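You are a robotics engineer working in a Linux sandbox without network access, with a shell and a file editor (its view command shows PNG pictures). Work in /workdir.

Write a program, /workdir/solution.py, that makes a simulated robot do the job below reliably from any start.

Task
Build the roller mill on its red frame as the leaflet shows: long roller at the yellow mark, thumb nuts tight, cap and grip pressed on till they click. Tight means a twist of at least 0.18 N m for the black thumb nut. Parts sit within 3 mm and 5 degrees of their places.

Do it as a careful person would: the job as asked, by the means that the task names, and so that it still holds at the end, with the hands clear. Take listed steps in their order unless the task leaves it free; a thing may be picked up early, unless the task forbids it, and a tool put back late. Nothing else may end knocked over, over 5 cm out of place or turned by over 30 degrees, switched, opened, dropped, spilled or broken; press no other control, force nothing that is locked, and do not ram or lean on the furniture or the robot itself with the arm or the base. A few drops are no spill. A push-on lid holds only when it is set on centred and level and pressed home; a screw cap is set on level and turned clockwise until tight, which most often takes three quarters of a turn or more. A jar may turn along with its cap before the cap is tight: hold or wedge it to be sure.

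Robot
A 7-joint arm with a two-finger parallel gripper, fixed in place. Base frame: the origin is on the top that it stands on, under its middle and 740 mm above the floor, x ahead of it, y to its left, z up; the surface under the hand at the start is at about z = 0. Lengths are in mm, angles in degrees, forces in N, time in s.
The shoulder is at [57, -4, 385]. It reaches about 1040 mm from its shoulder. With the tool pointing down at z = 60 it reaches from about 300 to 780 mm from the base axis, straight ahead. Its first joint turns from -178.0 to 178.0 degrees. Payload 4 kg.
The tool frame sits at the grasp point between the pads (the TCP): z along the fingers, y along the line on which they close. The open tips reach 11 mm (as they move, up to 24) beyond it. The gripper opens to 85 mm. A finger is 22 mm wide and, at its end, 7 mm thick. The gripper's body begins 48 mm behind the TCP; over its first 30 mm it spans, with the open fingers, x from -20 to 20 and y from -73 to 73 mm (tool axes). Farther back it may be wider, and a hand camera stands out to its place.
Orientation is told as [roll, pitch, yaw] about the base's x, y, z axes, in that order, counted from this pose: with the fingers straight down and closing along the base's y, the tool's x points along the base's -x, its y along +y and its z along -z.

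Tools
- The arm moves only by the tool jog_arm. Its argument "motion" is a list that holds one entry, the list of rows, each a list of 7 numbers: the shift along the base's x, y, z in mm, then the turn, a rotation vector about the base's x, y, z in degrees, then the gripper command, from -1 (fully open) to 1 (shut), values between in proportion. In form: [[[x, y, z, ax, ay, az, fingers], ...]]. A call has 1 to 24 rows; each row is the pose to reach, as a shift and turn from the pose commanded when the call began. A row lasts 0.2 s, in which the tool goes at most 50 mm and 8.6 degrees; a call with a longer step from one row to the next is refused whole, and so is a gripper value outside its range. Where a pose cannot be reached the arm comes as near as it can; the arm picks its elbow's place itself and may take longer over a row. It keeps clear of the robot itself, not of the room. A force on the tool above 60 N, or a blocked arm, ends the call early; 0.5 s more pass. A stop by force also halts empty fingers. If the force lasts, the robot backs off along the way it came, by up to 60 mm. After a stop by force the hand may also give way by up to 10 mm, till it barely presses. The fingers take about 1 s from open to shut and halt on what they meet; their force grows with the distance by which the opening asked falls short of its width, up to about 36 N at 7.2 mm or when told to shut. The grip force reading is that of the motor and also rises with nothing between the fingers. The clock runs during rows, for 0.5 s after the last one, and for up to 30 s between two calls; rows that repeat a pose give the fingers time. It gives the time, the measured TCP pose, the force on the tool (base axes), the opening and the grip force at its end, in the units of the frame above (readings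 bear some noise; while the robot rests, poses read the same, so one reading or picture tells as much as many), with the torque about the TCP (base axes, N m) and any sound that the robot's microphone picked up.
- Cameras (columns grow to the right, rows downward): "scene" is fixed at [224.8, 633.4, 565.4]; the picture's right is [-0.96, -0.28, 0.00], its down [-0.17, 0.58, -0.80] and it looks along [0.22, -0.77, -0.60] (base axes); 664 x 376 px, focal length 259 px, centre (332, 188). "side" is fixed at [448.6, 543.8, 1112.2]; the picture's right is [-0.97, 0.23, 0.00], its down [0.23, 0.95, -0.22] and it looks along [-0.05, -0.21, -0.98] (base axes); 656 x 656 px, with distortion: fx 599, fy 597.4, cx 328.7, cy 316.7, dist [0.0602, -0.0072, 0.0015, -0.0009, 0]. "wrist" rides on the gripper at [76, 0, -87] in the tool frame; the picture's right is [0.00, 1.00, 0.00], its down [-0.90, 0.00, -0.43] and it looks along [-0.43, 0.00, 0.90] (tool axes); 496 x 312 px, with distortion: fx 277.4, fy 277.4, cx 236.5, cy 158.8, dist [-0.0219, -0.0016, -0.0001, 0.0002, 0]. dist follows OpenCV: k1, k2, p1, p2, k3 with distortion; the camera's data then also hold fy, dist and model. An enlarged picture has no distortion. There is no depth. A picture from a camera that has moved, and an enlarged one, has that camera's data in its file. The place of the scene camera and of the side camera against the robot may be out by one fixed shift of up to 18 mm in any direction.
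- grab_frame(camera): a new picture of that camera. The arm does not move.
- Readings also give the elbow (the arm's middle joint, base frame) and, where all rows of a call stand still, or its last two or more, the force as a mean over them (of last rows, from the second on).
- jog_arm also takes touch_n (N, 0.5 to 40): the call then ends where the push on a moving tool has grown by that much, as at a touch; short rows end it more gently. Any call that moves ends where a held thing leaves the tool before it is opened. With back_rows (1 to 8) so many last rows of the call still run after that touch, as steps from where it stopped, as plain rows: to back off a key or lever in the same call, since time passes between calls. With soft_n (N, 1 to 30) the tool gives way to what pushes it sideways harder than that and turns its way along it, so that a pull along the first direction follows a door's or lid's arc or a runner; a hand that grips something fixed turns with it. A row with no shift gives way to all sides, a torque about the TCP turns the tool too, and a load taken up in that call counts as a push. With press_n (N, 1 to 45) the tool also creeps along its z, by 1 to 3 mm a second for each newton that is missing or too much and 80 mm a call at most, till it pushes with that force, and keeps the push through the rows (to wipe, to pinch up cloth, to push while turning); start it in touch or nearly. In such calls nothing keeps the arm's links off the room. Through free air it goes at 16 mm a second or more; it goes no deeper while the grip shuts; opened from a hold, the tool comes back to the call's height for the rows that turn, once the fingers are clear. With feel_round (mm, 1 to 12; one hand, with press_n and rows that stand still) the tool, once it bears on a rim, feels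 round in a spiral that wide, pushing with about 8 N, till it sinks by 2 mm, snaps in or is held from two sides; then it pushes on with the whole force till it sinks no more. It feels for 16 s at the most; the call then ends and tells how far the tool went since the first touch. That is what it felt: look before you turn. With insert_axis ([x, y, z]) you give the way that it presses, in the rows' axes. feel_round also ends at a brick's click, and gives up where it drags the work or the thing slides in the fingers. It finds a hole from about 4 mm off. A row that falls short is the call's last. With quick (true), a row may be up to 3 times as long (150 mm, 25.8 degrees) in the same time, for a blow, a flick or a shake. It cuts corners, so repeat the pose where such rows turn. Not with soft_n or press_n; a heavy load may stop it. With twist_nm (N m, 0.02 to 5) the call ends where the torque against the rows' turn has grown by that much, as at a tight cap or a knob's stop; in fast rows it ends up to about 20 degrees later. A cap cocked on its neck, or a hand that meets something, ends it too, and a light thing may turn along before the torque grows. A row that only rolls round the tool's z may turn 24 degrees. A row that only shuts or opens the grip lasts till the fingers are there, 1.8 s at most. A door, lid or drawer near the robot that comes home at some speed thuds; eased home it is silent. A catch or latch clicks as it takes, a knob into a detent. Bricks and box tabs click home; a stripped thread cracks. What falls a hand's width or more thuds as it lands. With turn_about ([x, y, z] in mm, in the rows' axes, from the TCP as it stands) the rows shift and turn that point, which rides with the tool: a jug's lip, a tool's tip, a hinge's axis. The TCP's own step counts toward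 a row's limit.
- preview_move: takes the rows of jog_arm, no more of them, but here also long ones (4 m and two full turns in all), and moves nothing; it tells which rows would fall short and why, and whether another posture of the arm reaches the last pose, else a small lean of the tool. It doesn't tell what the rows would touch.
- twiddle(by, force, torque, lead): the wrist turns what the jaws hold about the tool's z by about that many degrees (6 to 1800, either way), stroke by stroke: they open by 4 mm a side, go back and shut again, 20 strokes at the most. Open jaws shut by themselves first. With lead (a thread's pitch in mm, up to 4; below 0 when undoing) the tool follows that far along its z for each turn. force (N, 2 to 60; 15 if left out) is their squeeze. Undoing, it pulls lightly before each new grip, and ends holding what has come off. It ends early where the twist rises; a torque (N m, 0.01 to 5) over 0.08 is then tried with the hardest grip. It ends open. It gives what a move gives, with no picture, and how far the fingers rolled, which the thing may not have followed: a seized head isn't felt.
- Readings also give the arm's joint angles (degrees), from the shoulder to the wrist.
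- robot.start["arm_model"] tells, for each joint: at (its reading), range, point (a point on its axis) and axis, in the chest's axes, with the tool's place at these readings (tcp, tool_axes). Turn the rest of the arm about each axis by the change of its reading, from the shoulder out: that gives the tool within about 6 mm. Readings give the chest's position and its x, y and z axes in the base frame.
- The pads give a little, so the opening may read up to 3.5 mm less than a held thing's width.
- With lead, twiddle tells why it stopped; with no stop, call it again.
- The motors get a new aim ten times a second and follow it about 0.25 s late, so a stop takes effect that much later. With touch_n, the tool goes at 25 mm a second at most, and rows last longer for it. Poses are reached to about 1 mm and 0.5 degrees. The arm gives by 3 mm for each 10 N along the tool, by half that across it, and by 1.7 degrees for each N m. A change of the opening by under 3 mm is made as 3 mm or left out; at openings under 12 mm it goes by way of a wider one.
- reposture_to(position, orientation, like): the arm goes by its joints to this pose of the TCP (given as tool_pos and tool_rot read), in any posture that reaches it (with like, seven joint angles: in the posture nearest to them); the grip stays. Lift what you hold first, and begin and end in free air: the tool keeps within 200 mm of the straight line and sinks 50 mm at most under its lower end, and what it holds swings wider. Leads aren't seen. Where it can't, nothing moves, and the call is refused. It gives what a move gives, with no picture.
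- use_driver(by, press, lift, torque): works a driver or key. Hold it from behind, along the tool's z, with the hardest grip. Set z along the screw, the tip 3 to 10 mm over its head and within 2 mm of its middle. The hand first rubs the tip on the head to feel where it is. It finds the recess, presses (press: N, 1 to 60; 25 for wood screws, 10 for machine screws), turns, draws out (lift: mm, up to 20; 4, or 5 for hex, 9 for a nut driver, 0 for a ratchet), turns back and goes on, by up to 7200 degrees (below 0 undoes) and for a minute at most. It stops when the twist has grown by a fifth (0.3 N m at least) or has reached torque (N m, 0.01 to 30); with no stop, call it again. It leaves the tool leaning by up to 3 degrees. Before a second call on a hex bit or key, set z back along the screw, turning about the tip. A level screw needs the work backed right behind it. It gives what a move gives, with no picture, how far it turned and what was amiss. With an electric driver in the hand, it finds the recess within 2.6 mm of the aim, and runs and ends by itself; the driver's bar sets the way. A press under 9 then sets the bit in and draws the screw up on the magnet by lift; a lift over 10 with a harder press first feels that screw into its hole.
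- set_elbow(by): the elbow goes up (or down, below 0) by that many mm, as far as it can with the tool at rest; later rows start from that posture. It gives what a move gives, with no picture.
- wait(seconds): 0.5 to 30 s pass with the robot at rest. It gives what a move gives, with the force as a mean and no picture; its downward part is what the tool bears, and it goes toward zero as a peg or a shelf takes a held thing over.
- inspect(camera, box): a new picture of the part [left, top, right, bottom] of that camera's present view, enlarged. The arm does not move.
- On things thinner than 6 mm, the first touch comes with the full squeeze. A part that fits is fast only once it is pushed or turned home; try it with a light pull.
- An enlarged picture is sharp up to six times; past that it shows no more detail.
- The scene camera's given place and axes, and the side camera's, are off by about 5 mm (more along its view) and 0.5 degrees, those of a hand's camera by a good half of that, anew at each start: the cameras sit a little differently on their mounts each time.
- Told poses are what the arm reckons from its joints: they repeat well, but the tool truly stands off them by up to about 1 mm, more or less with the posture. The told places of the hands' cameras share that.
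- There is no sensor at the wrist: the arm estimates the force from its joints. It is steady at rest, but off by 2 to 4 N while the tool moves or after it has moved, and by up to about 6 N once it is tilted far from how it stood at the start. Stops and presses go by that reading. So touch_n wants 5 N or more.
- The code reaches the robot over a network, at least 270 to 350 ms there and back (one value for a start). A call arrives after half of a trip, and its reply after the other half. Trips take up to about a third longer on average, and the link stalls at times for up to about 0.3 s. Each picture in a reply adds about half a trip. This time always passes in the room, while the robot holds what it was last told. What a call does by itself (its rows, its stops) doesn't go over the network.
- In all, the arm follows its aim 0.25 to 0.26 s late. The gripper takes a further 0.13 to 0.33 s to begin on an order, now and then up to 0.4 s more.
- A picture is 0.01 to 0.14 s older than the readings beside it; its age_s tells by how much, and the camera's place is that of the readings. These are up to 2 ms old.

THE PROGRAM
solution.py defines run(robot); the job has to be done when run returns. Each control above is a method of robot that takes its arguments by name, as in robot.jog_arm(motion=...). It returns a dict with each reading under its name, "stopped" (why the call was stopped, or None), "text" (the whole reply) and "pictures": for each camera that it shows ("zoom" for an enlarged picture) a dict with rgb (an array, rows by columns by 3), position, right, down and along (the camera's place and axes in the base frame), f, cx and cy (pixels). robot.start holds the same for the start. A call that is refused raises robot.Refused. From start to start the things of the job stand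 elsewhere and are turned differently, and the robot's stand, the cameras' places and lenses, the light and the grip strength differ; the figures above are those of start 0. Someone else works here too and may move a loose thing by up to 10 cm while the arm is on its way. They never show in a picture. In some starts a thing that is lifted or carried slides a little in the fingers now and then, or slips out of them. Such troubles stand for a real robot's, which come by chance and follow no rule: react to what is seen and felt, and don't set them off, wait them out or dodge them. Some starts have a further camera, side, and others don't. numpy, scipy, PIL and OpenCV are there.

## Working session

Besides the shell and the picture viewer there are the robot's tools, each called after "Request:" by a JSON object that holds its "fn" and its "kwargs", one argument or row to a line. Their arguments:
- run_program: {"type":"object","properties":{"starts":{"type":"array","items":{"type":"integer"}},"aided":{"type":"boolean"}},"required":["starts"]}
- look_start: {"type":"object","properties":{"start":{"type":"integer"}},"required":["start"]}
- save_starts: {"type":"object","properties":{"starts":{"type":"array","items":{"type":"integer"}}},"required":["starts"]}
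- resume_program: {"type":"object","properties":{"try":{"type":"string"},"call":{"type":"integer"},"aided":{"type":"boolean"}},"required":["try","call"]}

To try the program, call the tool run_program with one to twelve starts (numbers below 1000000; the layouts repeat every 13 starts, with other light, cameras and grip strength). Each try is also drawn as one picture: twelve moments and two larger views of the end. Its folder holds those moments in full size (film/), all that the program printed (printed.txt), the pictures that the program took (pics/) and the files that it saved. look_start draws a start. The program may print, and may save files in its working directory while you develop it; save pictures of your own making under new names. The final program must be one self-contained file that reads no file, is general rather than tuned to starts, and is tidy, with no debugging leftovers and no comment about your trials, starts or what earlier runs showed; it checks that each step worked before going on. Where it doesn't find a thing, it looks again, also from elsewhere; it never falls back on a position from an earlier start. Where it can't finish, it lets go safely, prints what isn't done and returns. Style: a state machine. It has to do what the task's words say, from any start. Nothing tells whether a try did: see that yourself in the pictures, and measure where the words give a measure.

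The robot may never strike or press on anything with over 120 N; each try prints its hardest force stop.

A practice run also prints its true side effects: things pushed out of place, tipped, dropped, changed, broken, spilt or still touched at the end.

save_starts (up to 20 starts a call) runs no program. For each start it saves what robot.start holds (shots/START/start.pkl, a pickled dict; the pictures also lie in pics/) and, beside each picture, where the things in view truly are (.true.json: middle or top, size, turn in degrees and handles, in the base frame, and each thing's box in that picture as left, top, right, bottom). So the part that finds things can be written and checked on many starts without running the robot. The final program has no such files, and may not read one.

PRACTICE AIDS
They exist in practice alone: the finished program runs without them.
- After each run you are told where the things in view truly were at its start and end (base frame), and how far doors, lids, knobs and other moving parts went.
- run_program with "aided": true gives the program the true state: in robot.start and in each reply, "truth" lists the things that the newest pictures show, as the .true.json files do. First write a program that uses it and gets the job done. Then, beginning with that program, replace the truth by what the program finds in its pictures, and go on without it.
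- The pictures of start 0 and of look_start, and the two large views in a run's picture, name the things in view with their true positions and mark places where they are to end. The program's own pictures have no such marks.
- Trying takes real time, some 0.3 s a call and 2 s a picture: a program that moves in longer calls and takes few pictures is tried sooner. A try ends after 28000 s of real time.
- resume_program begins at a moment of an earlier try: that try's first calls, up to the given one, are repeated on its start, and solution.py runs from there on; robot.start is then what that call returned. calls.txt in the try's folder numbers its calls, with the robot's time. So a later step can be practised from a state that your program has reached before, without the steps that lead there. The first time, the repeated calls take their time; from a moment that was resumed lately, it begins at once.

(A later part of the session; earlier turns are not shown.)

```bash
cd /workdir && cat src/l_job.py
```

```text
# ---------------------------------------------------------------- the state machine

SEARCH_HEIGHT = 380.0
TOUCH = 8.0
SEATED = 2.5  # a part that stops no higher than this above its seat has gone in
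HEXAGON_PLAY, SHAFT_PLAY = 4.0, 1.0
CRANK_TOLERANCE = 2.0
TWISTS = (4, -4, 0, 9, -9, 15, -15, 22, -22, 30)  # tried in turn on a hexagon; 0 stands for feeling round
NUT_TWIST, NUT_PITCH, NUT_START, NUT_TURNS = 0.3, 1.25, 6.5, 6
MOST_TROUBLES = 12  # in one step


class State(Enum):
    FIND_ROOM = auto()
    FIND_PARTS = auto()
    PLAN = auto()
    DRAG = auto()
    TAKE = auto()
    PUT_DOWN = auto()
    FIT = auto()
    PRESS_HOME = auto()
    CHECK = auto()
    REVIEW = auto()
    RECOVER = auto()
    FINISH = auto()
    DONE = auto()


class Job:
    def __init__(self, robot):
        self.robot, self.world = robot, World()
        self.arm = Arm(robot, self.world)
        self.camera = Camera(robot, self.arm)
        self.finder = Finder(robot, self.world, self.arm, self.camera)
        self.mill = Mill(self.world, self.camera, self.finder)
        self.planner = Planner(self.world)
        self.step = self.mill.next_step()
        self.move = self.focus = None

    def run(self):
        state = State.FIND_ROOM
        state = restore(self, state)  #D
        while state is not State.DONE:
            note("STATE", state.name, self.step.name)  #D
            mark(self, state)  #D
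            try:
                state = getattr(self, state.name.lower())()
            except (Trouble, self.robot.Refused) as trouble:
                note("TROUBLE", trouble)  #D
                print(f"{self.step.name}: {trouble}")
                self.step.troubles += 1
                state = State.DONE if state is State.FINISH else State.RECOVER if self.step.troubles < MOST_TROUBLES else State.FINISH
        undone = [step.name for step in self.mill.steps if step.thing is None]
        print("Not done: " + ", ".join(undone) if undone else "The mill is built.")

    # ---- the states

    def find_room(self):
        """Finds the frame and the leaflet, and calibrates the hand camera."""
        world, finder = self.world, self.finder
        self.arm.line(shift(z=max(0, SEARCH_HEIGHT - self.arm.pose[2, 3])) @ self.arm.aim)
        if not finder.survey(finder.table_in_scene(), lambda view: finder.find_board(FRAME, view), lambda: world.one(FRAME)):
            raise Trouble("the frame was not found")
        finder.find_leaflet(finder.calibrate())
        self.focus = self.mill.frame.middle
        return State.FIND_PARTS

    def find_parts(self):
        """Searches until every part is known, so that none is knocked over unseen."""
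        world, finder, missing = self.world, self.finder, self.mill.missing
        if missing():
            self.arm.grip(WIDE_OPEN)
        if any(kind in missing() for kind, _ in TRAY_PLACES):
            finder.check_tray()
        if not world.one(TRAY):
            beside = apply(self.mill.frame.pose, (280, 0, 0))
            if not finder.survey(beside, lambda view: finder.find_board(TRAY, view), lambda: world.one(TRAY)):
                raise Trouble("the tray was not found")
            world.things += [Thing(kind, world.one(TRAY).pose @ shift(*at)) for kind, at in TRAY_PLACES if kind in missing()]
        for slant in (8, 28):
            finder.survey(self.focus, lambda view: finder.find_parts(view, missing), lambda: not missing(), slant)
        finder.search_tops(self.focus, missing)
        world.unknown_below = 0.0
        return State.PLAN

    def plan(self):
        """Chooses the part for the next step and the way to take it."""
        if self.mill.next_step() is None:
            return State.REVIEW
        self.step = self.mill.next_step()
        self.move = self.planner.plan(self.step, self.mill.seats(self.step))
        if self.move is None:
            self.planner.failed.clear()
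            self.finder.mistaken = self.world.loose(self.step.kind)
            for thing in self.finder.mistaken:
                self.lose(thing)
            self.step.troubles += 2
            raise Trouble(f"there is no {self.step.kind.name} that the hand can take")
        note("  plan", self.move.thing.kind.name, self.move.thing.middle, "tilt", self.move.thing.tilt, "lean", angle_between(self.move.reach.pose[:3, 2], -UP), "stage" if self.move.stage else "direct", self.planner.care)  #D
        return State.DRAG if self.move.hold is None else State.TAKE

    def drag(self):
        """Draws a part that the fingers can't get round to where they can."""
        arm, move = self.arm, self.move
        if not self.approach(move.reach):
            return State.PLAN
        self.planner.failed.append(move.reach.pose)
        if arm.line(shift(z=5) @ move.reach.pose, 4, touch_n=10):
            arm.line(shift(z=-4) @ move.reach.pose, 1, touch_n=7)
        arm.line(shift(*(move.way_out - move.reach.pose)[:3, 3] - 0.5 * UP) @ arm.aim, 3.5, touch_n=25)
        arm.line(shift(z=20) @ arm.aim, 4, touch_n=25)
        move.thing.pose = shift(*(arm.pose - move.reach.pose)[:3, 3] * (1, 1, 0)) @ move.thing.pose
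        self.lose(move.thing)
        self.back_off()
        self.step.troubles += 1
        return State.FIND_PARTS if self.step.troubles < MOST_TROUBLES else State.FINISH

    def take(self):
        """Looks at the part from close by, grips it and lifts it."""
        arm, move, thing, reach = self.arm, self.move, self.move.thing, self.move.reach
        if not self.approach(reach):
            return State.PLAN
        before = copy(thing)
        if not self.finder.refit(thing):
            self.lose(thing)
            raise Trouble(f"the {thing.kind.name} is no longer there")
        if norm(thing.corners - before.corners).max() > 6:
            return State.PLAN
        change = thing.pose @ inverse(before.pose)
        arm.go(change @ reach.gate)
        if not arm.line(change @ reach.pose, 4, touch_n=10) and apart(arm.pose, change @ reach.pose) > 1.5:
            self.planner.failed.append(reach.pose)
            raise Trouble("the fingers met something")
        arm.grip(0)
        if not move.width - 4.5 < arm.gap < move.width + 2:
            raise Trouble("the fingers did not close on the part")
        arm.load, arm.hold = thing, shift(*(inverse(arm.pose) @ change @ reach.pose)[:3, 3] * (1, 0, 1)) @ move.hold
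        arm.go(change @ move.way_out, 4, touch_n=15)
        self.look_at_load()
        return State.PUT_DOWN if move.stage else State.FIT

    def put_down(self):
        """Sets the part down on the table, to take it again in a better way."""
        arm = self.arm
        for stage in chain(filter(None, [self.move.stage]), self.planner.stages(arm.load)):
            reach = self.carry(stage, STAGE_HEIGHT)
            if reach:
                break
        else:
            raise Trouble("there is no place to put the part down")
        target = nearest(stage, arm.load.pose)
        hand = target @ inverse(arm.hold)
        arm.go(shift(z=8) @ hand, 4, touch_n=12)
        arm.line(shift(z=max(-0.5, 0.7 - lowest_tip(hand, arm.gap)) - 8) @ arm.aim, 1, touch_n=6)
        thing = self.let_go(reach, target)
        self.step.troubles += 0.5
        if thing.tilt > 10:
            self.lose(thing)
        return State.FIND_PARTS if self.step.troubles < MOST_TROUBLES else State.FINISH

    def fit(self):
        """Carries the part to the mill, lines it up by sight and puts it in place."""
        arm, mill, step = self.arm, self.mill, self.step
        reach = self.carry(mill.seats(step), step.entry + LOOK_HEIGHT, step.sweep)
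        if not reach:
            return State.PUT_DOWN
        mill.refit()
        mill.sight(step)
        seat = nearest(mill.seats(step), arm.load.pose)
        arm.settle(seat @ shift(z=step.entry + 5) @ inverse(arm.hold))
        self.camera.look(apply(seat, step.kind.corners * (1, 1, 0) + UP * step.entry), 15)  #D
        way = {NUT: self.screw_on, GEAR: self.mesh, CRANK: self.set_crank, CAP: self.push_on, GRIP: self.push_on}
        seat = way[step.kind](seat) if step.kind in way else self.lower(seat, reach.drop)
        step.thing = self.let_go(reach, seat)
        step.thing.loose = False
        return State.PRESS_HOME if step.kind in (CAP, GRIP) and not arm.heard_click else State.CHECK

    def press_home(self):
        """Presses with the shut fingertips on a push fit that has not clicked yet."""
        arm, step = self.arm, self.step
        top = apply(step.thing.pose, UP * step.kind.size[2])
        arm.go(shift(z=max(0, top[2] + 20 - lowest_tip(arm.pose, 0))) @ arm.aim, 4)
        arm.grip(0)
        above = shift(*top - apply(arm.pose, UP * (tip(0) + 20))) @ arm.aim
        arm.go(above, 4, touch_n=12)
        arm.line(shift(z=-20) @ above, 1.5, touch_n=TOUCH)
        clicked = arm.press(-UP, (15, 25, 35, 44))
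        arm.go(shift(z=30) @ above, 4)
        arm.grip(self.move.reach.opening)
        if not clicked:
            step.thing.loose, step.thing = True, None
            raise Trouble("no click was heard")
        return State.CHECK

    def check(self):
        """Makes sure by sight that the part is in place, and that the panels stand straight before the plate covers them."""
        mill = self.mill
        before_plate = mill.next_step() and mill.next_step().kind is PLATE
        for step in [self.step] + [step for step in mill.steps if step.kind is PANEL and before_plate]:
            thing = step.thing
            sightings = [mill.sighting(thing)]
            for turn in (120, 240):
                if not sightings[-1][0] and self.camera.go_see(thing.middle, 240, 25, self.camera.facing() + turn):
                    mill.refit()
                    sightings.append(mill.sighting(thing))
            sits, thing.pose, match = max(sightings, key=lambda sighting: sighting[::2])
            if not sits:
                thing.loose, step.thing = True, None
                if match < SEEN:
                    self.lose(thing)
                raise Trouble(f"the {step.name} does not sit in its place")
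        return State.PLAN

    def review(self):
        """Measures how the crank of the finished mill points, and turns it by its grip if it is off."""
        arm, mill = self.arm, self.mill
        (crank,), (grip,) = mill.built(CRANK), mill.built(GRIP)
        self.camera.go_see(crank.middle, 240, 25, bearing(crank.pose[:3, 0]) + 90)
        mill.refit()
        pose, match = mill.wobble_fit(self.camera.look(crank.corners, 12), crank)
        note("  review", match, mill.crank_error(pose), angle_between(pose[:3, 2], UP))  #D
        if match < SEEN or abs(mill.crank_error(pose)) < CRANK_TOLERANCE:
            return State.FINISH
        crank.pose, grip.pose = pose, pose @ inverse(crank.pose) @ grip.pose
        self.move = self.planner.move(grip, [grip.pose], STAGE_HEIGHT, 8)
        if self.move is None or not self.approach(self.move.reach):
            raise Trouble("the crank could not be turned to its place")
        turn = turned_about(np.eye(4), pose[:3, 3], spin(z=-mill.crank_error(pose)))
        arm.go(self.move.reach.pose, 4, touch_n=10)
        arm.grip(0)
        arm.load, arm.hold = grip, inverse(arm.pose) @ grip.pose
        arm.go(turn @ arm.aim, 1)
        crank.pose = turn @ crank.pose
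        self.let_go(self.move.reach, grip.pose)
        self.step.troubles += 2
        return State.REVIEW if self.step.troubles < MOST_TROUBLES else State.FINISH

    def recover(self):
        """Gets the hand clear after a trouble, and goes on from what is still known."""
        self.get_clear()
        if self.arm.load:
            return State.FIT if self.step.troubles % 3 < 2 and not self.move.stage else State.PUT_DOWN
        return State.FIND_ROOM if self.focus is None else State.FIND_PARTS

    def finish(self):
        """Leaves nothing in the hand, and the hand clear of everything."""
        arm = self.arm
        self.get_clear()
        if arm.load:
            if not any(self.carry(stage, STAGE_HEIGHT) for stage in self.planner.stages(arm.load)):
                print(f"The {arm.load.kind.name} is set down where it is.")
            arm.line(shift(z=-arm.load.corners[:, 2].min()) @ arm.aim, 3, touch_n=6)
            arm.grip(arm.gap + 12)
            arm.load = None
        arm.line(shift(z=60) @ arm.aim, 4, touch_n=15)
        self.camera.look()  #D
        return State.DONE

    # ---- handling a part

    def approach(self, reach):
        """Goes to the gate of a reach, which is left out of later plans if there is no way to it."""
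        if not self.arm.load:
            self.arm.grip(reach.opening)
        if self.arm.travel(reach.gate, reach.joints):
            return True
        self.planner.failed.append(reach.pose)
        return False

    def look_at_load(self):
        """Measures how the part sits in the fingers."""
        if self.arm.gap < self.move.width - 4.5:
            raise Trouble("the part slipped out of the fingers")
        self.finder.refit_load()

    def carry(self, targets, height, sweep=(0,)):
        """Brings the load over one of the targets; gives the planned reach, or None if this hold serves for none."""
        arm = self.arm
        for _ in range(6):
            hold = arm.hold
            reach = self.planner.placing_as_held(arm.load, hold, self.move.width, targets, height, sweep)
            if reach is None:
                break
            if self.approach(reach):
                self.look_at_load()
                if apart(hold, arm.hold) < 1.5:
                    return reach
        return None

    def let_go(self, reach, pose):
        """Leaves the load at this pose, and gives it."""
        arm, thing = self.arm, self.arm.load
        arm.grip(reach.opening)
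        arm.load, thing.pose = None, pose
        arm.line(shift(z=reach.gate[2, 3] - arm.aim[2, 3]) @ arm.aim, 4, touch_n=15)
        self.back_off()
        return thing

    def lose(self, thing):
        self.world.things.remove(thing)
        self.world.unknown_below = thing.kind.size.max() + 30
        self.focus = thing.middle

    def back_off(self):
        """Draws the hand, and what it holds, up or back to where it has room; tells whether nothing held it back."""
        arm, world, places = self.arm, self.world, []
        for way in (UP,) if arm.load else (UP, -arm.pose[:3, 2]):
            most = -np.inf
            for far in range(0, 300, 6):
                points = apply(shift(*way * far) @ arm.pose, arm.outline())
                room = world.clearance(points, (arm.load,), table=False)
                if most > 1 and room < min(most, 6) - 1:
                    break
                most = max(most, room)
                places.append((way * far, min(room, points[:, 2].min() - world.unknown_below) - far / 100))
        way = max(places, key=lambda place: place[1])[0]
        return not way.any() or arm.line(shift(*way) @ arm.aim, 4, touch_n=20)

    def get_clear(self):
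        """Keeps a part that is still held and comes free, and lets go of anything else."""
        arm = self.arm
        arm.ease_off()
        if arm.load and arm.gap < self.move.width - 4.5:
            self.lose(arm.load)
        elif arm.load and self.back_off():
            return
        arm.load = None
        if arm.opening == 0:
            arm.grip(self.move.reach.opening)
        self.back_off()

    # ---- putting a part in place; each way gives the pose in which the part ends

    def height(self, seat):
        return (self.arm.load.pose - seat)[:3, 3] @ seat[:3, 2]

    def sink(self, seat, above):
        """Lowers the load till it is this far above its seat or catches; tells whether it got there."""
        arm = self.arm
        arm.line(shift(*seat[:3, 2] * (above - self.height(seat))) @ arm.aim, 1.5, touch_n=TOUCH)
        note("  lowered to", arm.load.pose[:3, 3] - seat[:3, 3], "above", above, "F", arm.force)  #D
        if arm.gap < self.move.width - 4.5:
            raise Trouble("the part slipped out of the fingers")
        return self.height(seat) < above + SEATED

    def lower(self, seat, above):
        """Lowers the load; where it catches, it is turned a little, or feels round for the way in."""
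        arm = self.arm
        if self.sink(seat, above):
            return seat
        for twist in {GEAR: TWISTS, CRANK: TWISTS, GRIP: ()}.get(arm.load.kind, (0, 0)):
            turned = seat @ spin(z=twist)
            if twist:
                arm.go(turned @ shift(z=self.height(seat) + 2) @ inverse(arm.hold), 2)
            else:
                arm.jog(np.zeros((2, 6)), press_n=TOUCH, feel_round=3, insert_axis=(-seat[:3, 2]).tolist())
                arm.aim = arm.pose
            if self.sink(turned, above):
                return turned if twist else nearest([seat @ spin(z=turn) for turn in (0, -4)], arm.load.pose)
        raise Trouble("the part would not go in")

    def turn_shaft(self, seat, turn, overshoot=0.0):
        """Turns a roller by the part that sits on its hexagon."""
        arm, roller = self.arm, self.mill.carrier(self.step)
        note("  turn shaft by", turn)  #D
        for angle in filter(None, (turn + overshoot, -overshoot)):
            arm.go(turned_about(arm.aim, seat[:3, 3], spin(z=angle)), 2)
        roller.pose = roller.pose @ spin(z=turn)
        return seat @ spin(z=turn)

    def mesh(self, seat):
        """Slips a gear half onto its shaft, turns it to suit the crank or the other gear, and lowers it."""
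        mill = self.mill
        seat = self.lower(seat, 10.5)
        others = mill.built(GEAR)
        turn = wrap(15 - mill.yaw(others[0].pose) - mill.yaw(seat), 30) if others else wrap(CRANK_TURN - 30 - mill.yaw(seat), 60)
        seat, apart_by = self.turn_shaft(seat, turn, np.sign(turn) * HEXAGON_PLAY), np.eye(4)
        if others:
            apart_by = shift(*SHAFT_PLAY * unit((seat - others[0].pose)[:3, 3]))
            self.arm.settle(apart_by @ seat @ shift(z=10.5) @ inverse(self.arm.hold))
        return inverse(apart_by) @ self.lower(apart_by @ seat, 0)

    def set_crank(self, seat):
        seat = self.lower(seat, 0)
        return self.turn_shaft(seat, -self.mill.crank_error(seat))

    def screw(self, seat, way):
        """Turns a nut on (1) or off (-1) till something stops that; gives the turns made and what stopped it."""
        arm, rolled, stopped = self.arm, 0.0, None
        while not stopped and rolled < 2 * 360 * NUT_TURNS:
            reply = self.robot.twiddle(by=way * 1080, force=20, torque=NUT_TWIST * (1 if way > 0 else 2), lead=way * NUT_PITCH)
            stopped, rolled = arm.read(reply), rolled + max(abs(reply["fingers rolled"]), 90)
            arm.aim, arm.opening = arm.pose, arm.gap if way > 0 else 0
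            note("  nut now at", arm.load.pose[:3, 3] - seat[:3, 3], rolled)  #D
            arm.line(shift(*(seat - arm.load.pose)[:3, 3] * (1, 1, 0)) @ arm.aim, 1)
        return rolled / 360, stopped or ""

    def screw_on(self, seat):
        """Sets a nut on its rod and turns it till the twist shows that it is tight."""
        self.lower(seat, NUT_START)
        turns, stopped = self.screw(seat, 1)
        if "torque asked" in stopped and turns > 0.7 * NUT_TURNS:
            return seat
        self.screw(seat, -1)
        raise Trouble("the nut did not run down and tighten")

    def push_on(self, seat):
        """Sets a push fit on its pin and presses as hard as the fingers' hold allows; the crank is then levelled by its grip."""
        arm, carrier = self.arm, self.mill.carrier(self.step)
        arm.heard_click = False
        self.lower(seat, 2)
        arm.press(-seat[:3, 2], (10, 14, 19))
        if carrier.kind is CRANK and self.finder.refit_load():
            carrier.pose = self.mill.crank_place()
            arm.go(nearest(self.mill.seats(self.step), seat) @ inverse(arm.hold), 1)
        return self.mill.seats(self.step)[0]


def run(robot):
    robot = Counted(robot)  #D
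    Job(robot).run()
```

```bash
cd /workdir && cat src/a_geometry.py src/b_shape.py src/c_models.py
```

```text
"""Builds the roller mill from its leaflet, as a state machine.

Lengths are in mm, angles in degrees, forces in N. Poses are 4 x 4 matrices.
Every thing is found by fitting the edges of its model to pictures of the hand camera.
"""
from copy import copy
from dataclasses import dataclass
from enum import Enum, auto
from functools import cached_property, lru_cache
from itertools import chain, islice, product

import cv2
import numpy as np
from scipy.sparse.csgraph import dijkstra
from scipy.spatial.transform import Rotation

# ---------------------------------------------------------------- geometry

UP = np.array([0.0, 0.0, 1.0])


def rigid(turn=None, at=(0, 0, 0)):
    pose = np.eye(4)
    pose[:3, 3] = at
    if turn is not None:
        pose[:3, :3] = turn
    return pose


def shift(x=0.0, y=0.0, z=0.0):
    return rigid(at=(x, y, z))


def spin(x=0.0, y=0.0, z=0.0):
    """A turn by this rotation vector."""
    return rigid(cv2.Rodrigues(np.radians([float(x), y, z]))[0])


def nudge(six):
    return shift(*six[:3]) @ spin(*six[3:])


def inverse(pose):
    return np.linalg.inv(pose)


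def apply(pose, points):
    return np.asarray(points, float) @ pose[:3, :3].T + pose[:3, 3]


def rotvec(pose):
    return Rotation.from_matrix(pose[:3, :3]).as_rotvec(degrees=True)


def rotvec_between(poses, pose):
    return Rotation.from_matrix(poses[:, :3, :3] @ pose[:3, :3].T).as_rotvec(degrees=True)


def norm(vector):
    return np.linalg.norm(vector, axis=-1)


def unit(vector):
    return np.asarray(vector, float) / np.maximum(norm(vector), 1e-9)[..., None]


def wrap(angle, period=360.0):
    return (angle + period / 2) % period - period / 2


def bearing(vector):
    return np.degrees(np.arctan2(vector[1], vector[0]))


def heading(angle):
    return np.array([np.cos(np.radians(angle)), np.sin(np.radians(angle)), 0.0])


def angle_between(a, b):
    return np.degrees(np.arccos(np.clip(unit(a) @ unit(b), -1, 1)))


def swing(a, b):
    """The shortest turn that takes direction a to direction b."""
    return spin(*(unit(np.cross(a, b)) * angle_between(a, b)))


def turned_about(pose, point, turn):
    return shift(*point) @ turn @ shift(*-np.asarray(point)) @ pose


def apart(a, b):
    """How far two poses differ, with a degree counted as a millimetre."""
    return max(norm((a - b)[:3, 3]), norm(rotvec(a @ inverse(b))))


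def nearest(poses, pose):
    return min(poses, key=lambda each: norm(rotvec(each @ inverse(pose))) + norm((each - pose)[:2, 3]))


def steps(low, high, step):
    return np.linspace(low, high, max(2, int(abs(high - low) / step + 1.87)))


# ---------------------------------------------------------------- shapes


class Shape:
    """A model made of upright cylinders and blocks, with the edges that a picture shows of it."""

    def __init__(self, step=1.0):
        self.step = step
        self.cylinders, self.blocks, self.flanks = [], [], []
        self.points, self.tangents = np.zeros((0, 3)), np.zeros((0, 3))

    def trace(self, points, tangents):
        self.points = np.vstack([self.points, points])
        self.tangents = np.vstack([self.tangents, np.broadcast_to(tangents, points.shape)])
        return self

    def line(self, a, b):
        a, b = np.array(a, float), np.array(b, float)
        count = max(2, int(norm(b - a) / self.step + 0.37))
        return self.trace(a + np.outer((np.arange(count) + 0.5) / count, b - a), unit(b - a))

    def outline(self, corners, z):
        for a, b in zip(corners, np.roll(corners, 1, axis=0)):
            self.line((*a, z), (*b, z))
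        return self

    def rectangle(self, x0, x1, y0, y1, z):
        return self.outline([(x0, y0), (x1, y0), (x1, y1), (x0, y1)], z)

    def hexagon(self, flats, z, down_to=None):
        """A hexagon with a corner on the x axis."""
        corners = [heading(60 * k)[:2] * flats / np.sqrt(3) for k in range(6)]
        for corner in corners if down_to is not None else ():
            self.line((*corner, z), (*corner, down_to))
        return self.outline(corners, z)

    def ring(self, radius, z, x=0.0, y=0.0):
        count = max(20, int(2 * np.pi * radius / self.step))
        radial = np.array([heading(a) for a in np.arange(count) * 360 / count])
        return self.trace(radial * radius + (x, y, z), np.cross(UP, radial))

    def core(self, radius, z0, z1, x=0.0, y=0.0):
        self.cylinders.append((x, y, radius, z0, z1))
        return self

    def cylinder(self, radius, z0, z1, x=0.0, y=0.0, top=0.0, foot=0.0):
        """A cylinder whose ends may be bevelled."""
        self.flanks.append((x, y, radius, z0 + foot, z1 - top))
        self.core(radius, z0 + foot, z1 - top, x, y)
        self.ring(radius, z0 + foot, x, y).ring(radius, z1 - top, x, y)
        if top:
            self.core(radius - top, z1 - top, z1, x, y).ring(radius - top, z1, x, y)
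        if foot:
            self.core(radius - foot, z0, z0 + foot, x, y).ring(radius - foot, z0, x, y)
        return self

    def solid(self, x0, x1, y0, y1, z0, z1):
        self.blocks.append(np.sort([(x0, y0, z0), (x1, y1, z1)], axis=0))
        return self

    def block(self, x0, x1, y0, y1, z0, z1):
        for x, y in product((x0, x1), (y0, y1)):
            self.line((x, y, z0), (x, y, z1))
        return self.solid(x0, x1, y0, y1, z0, z1).rectangle(x0, x1, y0, y1, z0).rectangle(x0, x1, y0, y1, z1)

    def edges(self, eye):
        """Points and directions of the edges that are seen from this place."""
        points, tangents = [self.points], [self.tangents]
        for x, y, radius, z0, z1 in self.flanks:
            away = eye[:2] - (x, y)
            if norm(away) > 1.2 * radius:
                heights = steps(z0, z1, self.step)[1:-1]
                for side in (-1, 1):
                    rim = heading(bearing(away) + side * np.degrees(np.arccos(radius / norm(away))))
                    points.append(rim * radius + (x, y, 0) + np.outer(heights, UP))
                    tangents.append(np.tile(UP, (len(heights), 1)))
        points, tangents = np.vstack(points), np.vstack(tangents)
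        seen = ~self.hides(points, eye) & (abs(np.sum(unit(eye - points) * tangents, axis=1)) < 0.97)
        return points[seen], tangents[seen]

    def hides(self, points, eye, grow=-0.08):
        """Whether the shape lies between each point and the eye."""
        ray = eye - points
        ray[ray == 0] = 1e-9
        hidden = np.zeros(len(points), bool)
        for low, high in self.blocks:
            a, b = (low - grow - points) / ray, (high + grow - points) / ray
            hidden |= np.maximum(np.minimum(a, b).max(1), 0) < np.minimum(np.maximum(a, b).min(1), 1)
        square = np.sum(ray[:, :2] ** 2, axis=1)
        for x, y, radius, z0, z1 in self.cylinders:
            off = points[:, :2] - (x, y)
            nearest = -np.sum(off * ray[:, :2], axis=1) / square
            half = np.sqrt(np.maximum(nearest ** 2 - (np.sum(off ** 2, axis=1) - (radius + grow) ** 2) / square, 0))
            a, b = (z0 - grow - points[:, 2]) / ray[:, 2], (z1 + grow - points[:, 2]) / ray[:, 2]
            enter = np.maximum(np.maximum(nearest - half, np.minimum(a, b)), 0)
            hidden |= enter < np.minimum(np.minimum(nearest + half, np.maximum(a, b)), 1)
        return hidden

    def distance(self, points):
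        """How far each point lies outside the shape."""
        columns = np.ascontiguousarray(points.T)
        gaps = [abs(columns - (low + high)[:, None] / 2) - (high - low)[:, None] / 2 for low, high in self.blocks]
        gaps += [np.array([np.hypot(columns[0] - x, columns[1] - y) - radius, abs(columns[2] - (z0 + z1) / 2) - (z1 - z0) / 2])
                 for x, y, radius, z0, z1 in self.cylinders]
        return np.min([np.sqrt(np.sum(np.maximum(gap, 0) ** 2, axis=0)) + np.minimum(gap.max(0), 0) for gap in gaps], axis=0)

    @cached_property
    def hulls(self):
        """For each solid, points that span it."""
        circle = np.array([heading(a) for a in range(0, 360, 20)])
        return [np.array(list(product(*box.T))) for box in self.blocks] + [
            np.vstack([circle * radius + (x, y, z0), circle * radius + (x, y, z1)])
            for x, y, radius, z0, z1 in self.cylinders]

    @cached_property
    def ball(self):
        """The middle and the radius of a ball round the shape."""
        corners = np.vstack(self.hulls)
        middle = (corners.min(0) + corners.max(0)) / 2
        return middle, norm(corners - middle).max() + 1

    @cached_property
    def skin(self):
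        """Points all over the surface."""
        step, patches = max(3.0, 2 * self.step), []
        for (low, high), face in product(self.blocks, range(3)):
            axes = [(low[k], high[k]) if k == face else steps(low[k], high[k], step) for k in range(3)]
            patches.append(np.stack(np.meshgrid(*axes), -1).reshape(-1, 3))
        for x, y, radius, z0, z1 in self.cylinders:
            circle = np.array([heading(a) for a in steps(0, 360, min(30, np.degrees(step / radius)))])
            patches += [circle * radius + (x, y, z) for z in steps(z0, z1, step)]
            patches += [circle * r + (x, y, z) for r in steps(0, radius, 2 * step)[1:-1] for z in (z0, z1)]
        points = np.vstack(patches)
        return points[self.distance(points) > -0.5]


# ---------------------------------------------------------------- the things of the job

HOLE, SLOT, ROD, CRANK_PIN = 17.0, 41.5, 66.0, 66.3
MARK = [(20.9, 39, 14.3), (17, 43, 14.3), (25, 43, 14.3)]  # points of the yellow mark on the frame
LEAFLET_LEAN = 30


@dataclass(eq=False)
class Kind:
    """A sort of thing. Its z axis is the one that points up in the finished mill."""
    name: str
    shape: Shape
    pinches: tuple = ()  # where the pads may take it: (x, lowest z, highest z, width along y)
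    tilts: tuple = (0,)  # the turns about y at which it rests on a level top
    period: int = 0  # the turn about z after which it looks the same; 0 for a round thing
    rolls: tuple = ()  # the turns about x at which it rests too
    put_at: tuple = (0, 90)  # the tilts at which it may be let go on the table
    reversible: bool = False  # either end may point up
    warm: bool = False  # bronze, wood, yellow or red, rather than grey
    black: bool = False
    balance: float = None  # the height of a heavy thing's centre of mass: held far beside it, the thing swings
    berth: float = 0.0  # the room that the hand always leaves it
    handle: tuple = None  # a round part of it by which it can be fetched from any side: (kind, pose)

    @cached_property
    def corners(self):
        return np.vstack(self.shape.hulls)

    @cached_property
    def middle(self):
        return (self.corners.min(0) + self.corners.max(0)) / 2

    @cached_property
    def size(self):
        return np.ptp(self.corners, axis=0)

    @cached_property
    def rests(self):
        return [self.resting(spin(y=tilt)) for tilt in self.tilts] + [self.resting(spin(x=roll)) for roll in self.rolls]

    def resting(self, turn):
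        """Its pose at this turn on a level top, with its middle over the origin."""
        pose = turn @ shift(*-self.middle)
        return shift(z=-apply(pose, self.corners)[:, 2].min()) @ pose


@dataclass(eq=False)
class Thing:
    kind: Kind
    pose: np.ndarray
    loose: bool = True

    @property
    def middle(self):
        return apply(self.pose, self.kind.middle)

    @property
    def corners(self):
        return apply(self.pose, self.kind.corners)

    @property
    def tilt(self):
        return angle_between(self.pose[:3, 2], UP)

    @property
    def upended(self):
        return turned_about(self.pose, self.middle, spin(*180 * self.pose[:3, 1]))


def frame_shape():
    """The frame on its board; the yellow mark lies at +x, +y."""
    shape = Shape(1.5).solid(-110, 110, -50, 50, 0, 14).rectangle(-109.7, 109.7, -49.7, 49.7, 14)
    shape.solid(-83, 83, -28.9, 28.9, 14, 30).rectangle(-83, 83, -28.9, 28.9, 30).solid(-131, 131, -12, 12, 0, 4)
    for side in (-1, 1):
        shape.ring(8.5, 30, side * HOLE).core(4, 30, 125.3, side * ROD).ring(3.05, 126.3, side * ROD)
        x = side * SLOT
        shape.solid(x - 5.7, x + 5.7, -28.3, 28.3, 30, 41.5).rectangle(x - 5.7, x + 5.7, -28.3, 28.3, 41.5)
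        shape.rectangle(x - 3.05, x + 3.05, -25.5, 25.5, 41.5)
    return shape.rectangle(6, 35.8, 31.6, 47.5, 14.3).outline([(20.9, 32.3), (9.2, 46.4), (32.6, 46.4)], 14.3)


def tray_shape():
    shape = Shape(2).solid(-110, 110, -95, 95, 0, 28).rectangle(-110, 110, -95, 95, 28)
    for x in (-80, -25):
        shape.ring(9, 28, x, 60).ring(9, 28, x, 5).ring(6, 28, x, -60)
    for y in (60, 5):
        shape.core(7, 28, 36, 30, y).core(3.4, 36, 43.7, 30, y).core(3.4, 28, 50, 85, y)
    return shape.solid(29, 41, -84, -26, 28, 40).solid(79, 91, -84, -26, 28, 40)


def leaflet_shape():
    """The leaflet's sheet, with z up along it and y toward its reader."""
    shape = Shape(5).solid(-210, 210, -130, 0, 0, 297)
    for x in (-210, 210):
        shape.line((x, 0, 0), (x, 0, 297))
    return shape.line((-210, 0, 0), (210, 0, 0)).line((-210, 0, 297), (210, 0, 297))


def roller_shape(hexagon_top):
    shape = Shape(0.8).cylinder(5, 0, 14).cylinder(16.2, 14, 74, top=1, foot=1).cylinder(5, 74, 100.3)
    return shape.core(4.6, 100.3, hexagon_top)


def shaft_end(hexagon_top):
    """The hexagon of a roller's shaft, which shows how the roller is turned."""
    return Shape(0.4).core(4.2, 100, hexagon_top - 1.1).hexagon(8.66, hexagon_top - 1, 102)


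def gear_shape():
    tooth = [(13.55, -2.8, 0), (19.65, -1.05, 0), (19.65, 1.05, 0), (13.55, 2.8, 0)]
    teeth = np.vstack([apply(spin(z=30 * k), tooth) for k in range(12)])[:, :2]
    return Shape(0.6).core(19.6, 0, 8).outline(teeth, 8).cylinder(9.55, 8, 20).hexagon(9.05, 20)


def crank_shape():
    shape = Shape(0.8).cylinder(10.55, 0, 10).cylinder(4, 9, 36, CRANK_PIN, top=0.75).solid(8, 75.7, -6.5, 6.5, 0, 8.9)
    for a, b in (((9, -6.55), (75.8, -6.55)), ((75.8, -6.55), (75.8, 6.55)), ((75.8, 6.55), (9, 6.55))):
        shape.line((*a, 8.9), (*b, 8.9))
    return shape.outline([heading(30 + 60 * k)[:2] * 5.22 for k in range(6)], 10)


def plate_shape():
    shape = Shape(1.2).solid(-83, 83, -28, 28, 0, 12).rectangle(-83, 83, -28, 28, 12)
    for side in (-1, 1):
        shape.ring(8.5, 12, side * HOLE).ring(4.7, 12, side * ROD)
    return shape


FRAME = Kind("frame", frame_shape(), period=360)
TRAY = Kind("tray", tray_shape(), period=360)
LEAFLET = Kind("leaflet", leaflet_shape(), period=360, berth=6)
BUSH = Kind("bush", Shape(0.6).cylinder(8, 0, 10.5, foot=1).cylinder(11, 10.5, 18, top=0.5).ring(6.55, 18).ring(5.6, 0),
            ((0, 11, 17.6, 22), (0, 1, 10, 16)), (0, 73, 90, 180), warm=True)
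PANEL = Kind("cheek panel", Shape(1.2).block(-2.4, 2.4, -24.9, 24.9, 0, 73.3),
             ((0, 50, 72, 50), (-2.4, 46, 54, 50), (2.4, 46, 54, 50)), (0, 90), 180, put_at=(90,), reversible=True)
ROLLER_PINCHES = ((0, 77, 112, 10), (0, 37, 59, 32.4))
LONG_ROLLER = Kind("long roller", roller_shape(129).cylinder(3.4, 129, 138, top=0.75), ROLLER_PINCHES, (0, 90), balance=48)
SHORT_ROLLER = Kind("short roller", roller_shape(119).ring(3.6, 119), ROLLER_PINCHES, (0, 90), balance=47)
WASHER = Kind("washer", Shape(0.6).cylinder(11.9, 0, 5).ring(6.1, 5), ((0, 0, 5, 24),), put_at=(0,), reversible=True)
TUBE = Kind("spacer tube", Shape(0.8).cylinder(7.9, 0, 74).ring(4.6, 74).ring(4.6, 0), ((0, 50, 73, 16),), (0, 90),
            reversible=True)
PLATE = Kind("bearing plate", plate_shape(), ((0, 1.5, 12, 56), (-30, 1.5, 12, 56), (30, 1.5, 12, 56)), period=180,
             rolls=(90,), put_at=(0,), reversible=True, warm=True)
NUT = Kind("thumb nut", Shape(0.6).cylinder(9, 0, 4.6).cylinder(14.1, 4.6, 16.2, top=0.5).ring(4.85, 16.2).ring(4.85, 0),
           ((0, 5, 15.6, 28.5),), (0, 90, 180), black=True)
GEAR = Kind("gear", gear_shape(), ((0, 9.5, 20, 19), (0, 0.5, 7.5, 39)), (0, 90, 130, 180), 60, put_at=(0, 60))
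PIN = Kind("crank pin", Shape(0.8).cylinder(4, 9, 36).core(80, 0, 11), ((0, 15, 35, 8),))
CRANK = Kind("crank", crank_shape(), ((24, 1.3, 8.9, 13),), (0, 161), 360, rolls=(90, -90), put_at=(0, 45),
             handle=(PIN, shift(CRANK_PIN)))
CAP = Kind("cap", Shape(0.6).cylinder(9.55, 0, 13.8, top=2).ring(4, 0), ((0, 1.3, 11.6, 19),), (0, 90, 180), warm=True)
GRIP = Kind("grip", Shape(0.7).cylinder(11.05, 0, 40.1, top=3, foot=1).ring(5.3, 0).ring(11.05, 28.1),
            ((0, 12, 36, 22),), (0, 90, 180), warm=True)

MIRRORS = (LONG_ROLLER, SHORT_ROLLER, TUBE)  # their flanks take on the colours round them
SHAFT_ENDS = {LONG_ROLLER: shaft_end(130).cylinder(3.4, 130, 138, top=0.75),
              SHORT_ROLLER: shaft_end(119).hexagon(6.65, 119)}
CRANKED_END = Shape(0.5).cylinder(10.55, 120, 130).cylinder(3.4, 130, 138, top=0.75)  # the long roller's, with the crank's hub
TRAY_PLACES = [(WASHER, (30, 60, 36.3)), (WASHER, (30, 5, 36.3)), (TUBE, (85, 60, 28)), (TUBE, (85, 5, 28)),
               (PANEL, (35, -55, 28)), (PANEL, (85, -55, 28))]

# ---------------------------------------------------------------- the robot's own shape

STAND = Kind("stand", Shape(20).solid(-92, 122, -136, 217, 68, 102).core(122, 0, 68).core(52, 100, 300, 58)
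             .core(30, 100, 1500, -58, 170).core(47, 100, 112, -58, 170).core(48, 810, 1500, -5, 165), berth=4)
HAND_BODY = (Shape(4.5).solid(-22, 22, -77, 77, -102, -51).core(43, -170, -98).core(50, -340, -170)
             .solid(-59, -30, -19, 19, -170, -83).solid(38, 102, -16, 16, -170, -84).solid(30, 80, -49, 49, -178, -140))
CAMERA_ON_HAND = np.array([76.0, 0.0, -87.0])


def tip(gap):
    """How far the fingertips reach beyond the TCP."""
    return np.sqrt(57.15 ** 2 - (gap / 2 - 6.2) ** 2) - 32.75


@lru_cache(maxsize=None)
def fingers(gap):
    shape, inner, end = Shape(1.5), gap / 2, tip(gap)
    for side in (-1, 1):
        shape.solid(-11, 11, side * inner, side * (inner + 7), end - 38, end)
        shape.solid(-8, 8, side * (inner + 7), side * (inner + 13), end - 38, end - 6.5)
        shape.solid(-14, 14, side * (inner + 1), side * (inner + 20), -50, end - 38)
        shape.solid(-14, 14, side * (inner + 20), side * (inner + 33), -50, end - 43)
        shape.solid(-15, 15, side * (inner + 33), side * min(inner + 52, 76), -51, end - 54)
    return shape.solid(-20, 20, -26, 26, -51, -48)


@lru_cache(maxsize=None)
def hand_points(gap):
    return np.vstack([fingers(gap).skin, HAND_BODY.skin])


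def pad_sides(gap):
    """The grey sides of the pads, which the hand camera sees in every picture."""
    shape, end = Shape(1.0), tip(gap)
    for side in (-1, 1):
        for out in (1.85, 7.0):
            shape.line((11, side * (gap / 2 + out), end - 36), (11, side * (gap / 2 + out), end - 5))
        for z in (end - 36.95, end - 2.6):
            shape.trace(np.array([(11, side * (gap / 2 + out), z) for out in np.linspace(2.4, 6.4, 20)]), (0, 1, 0))
    return shape
```

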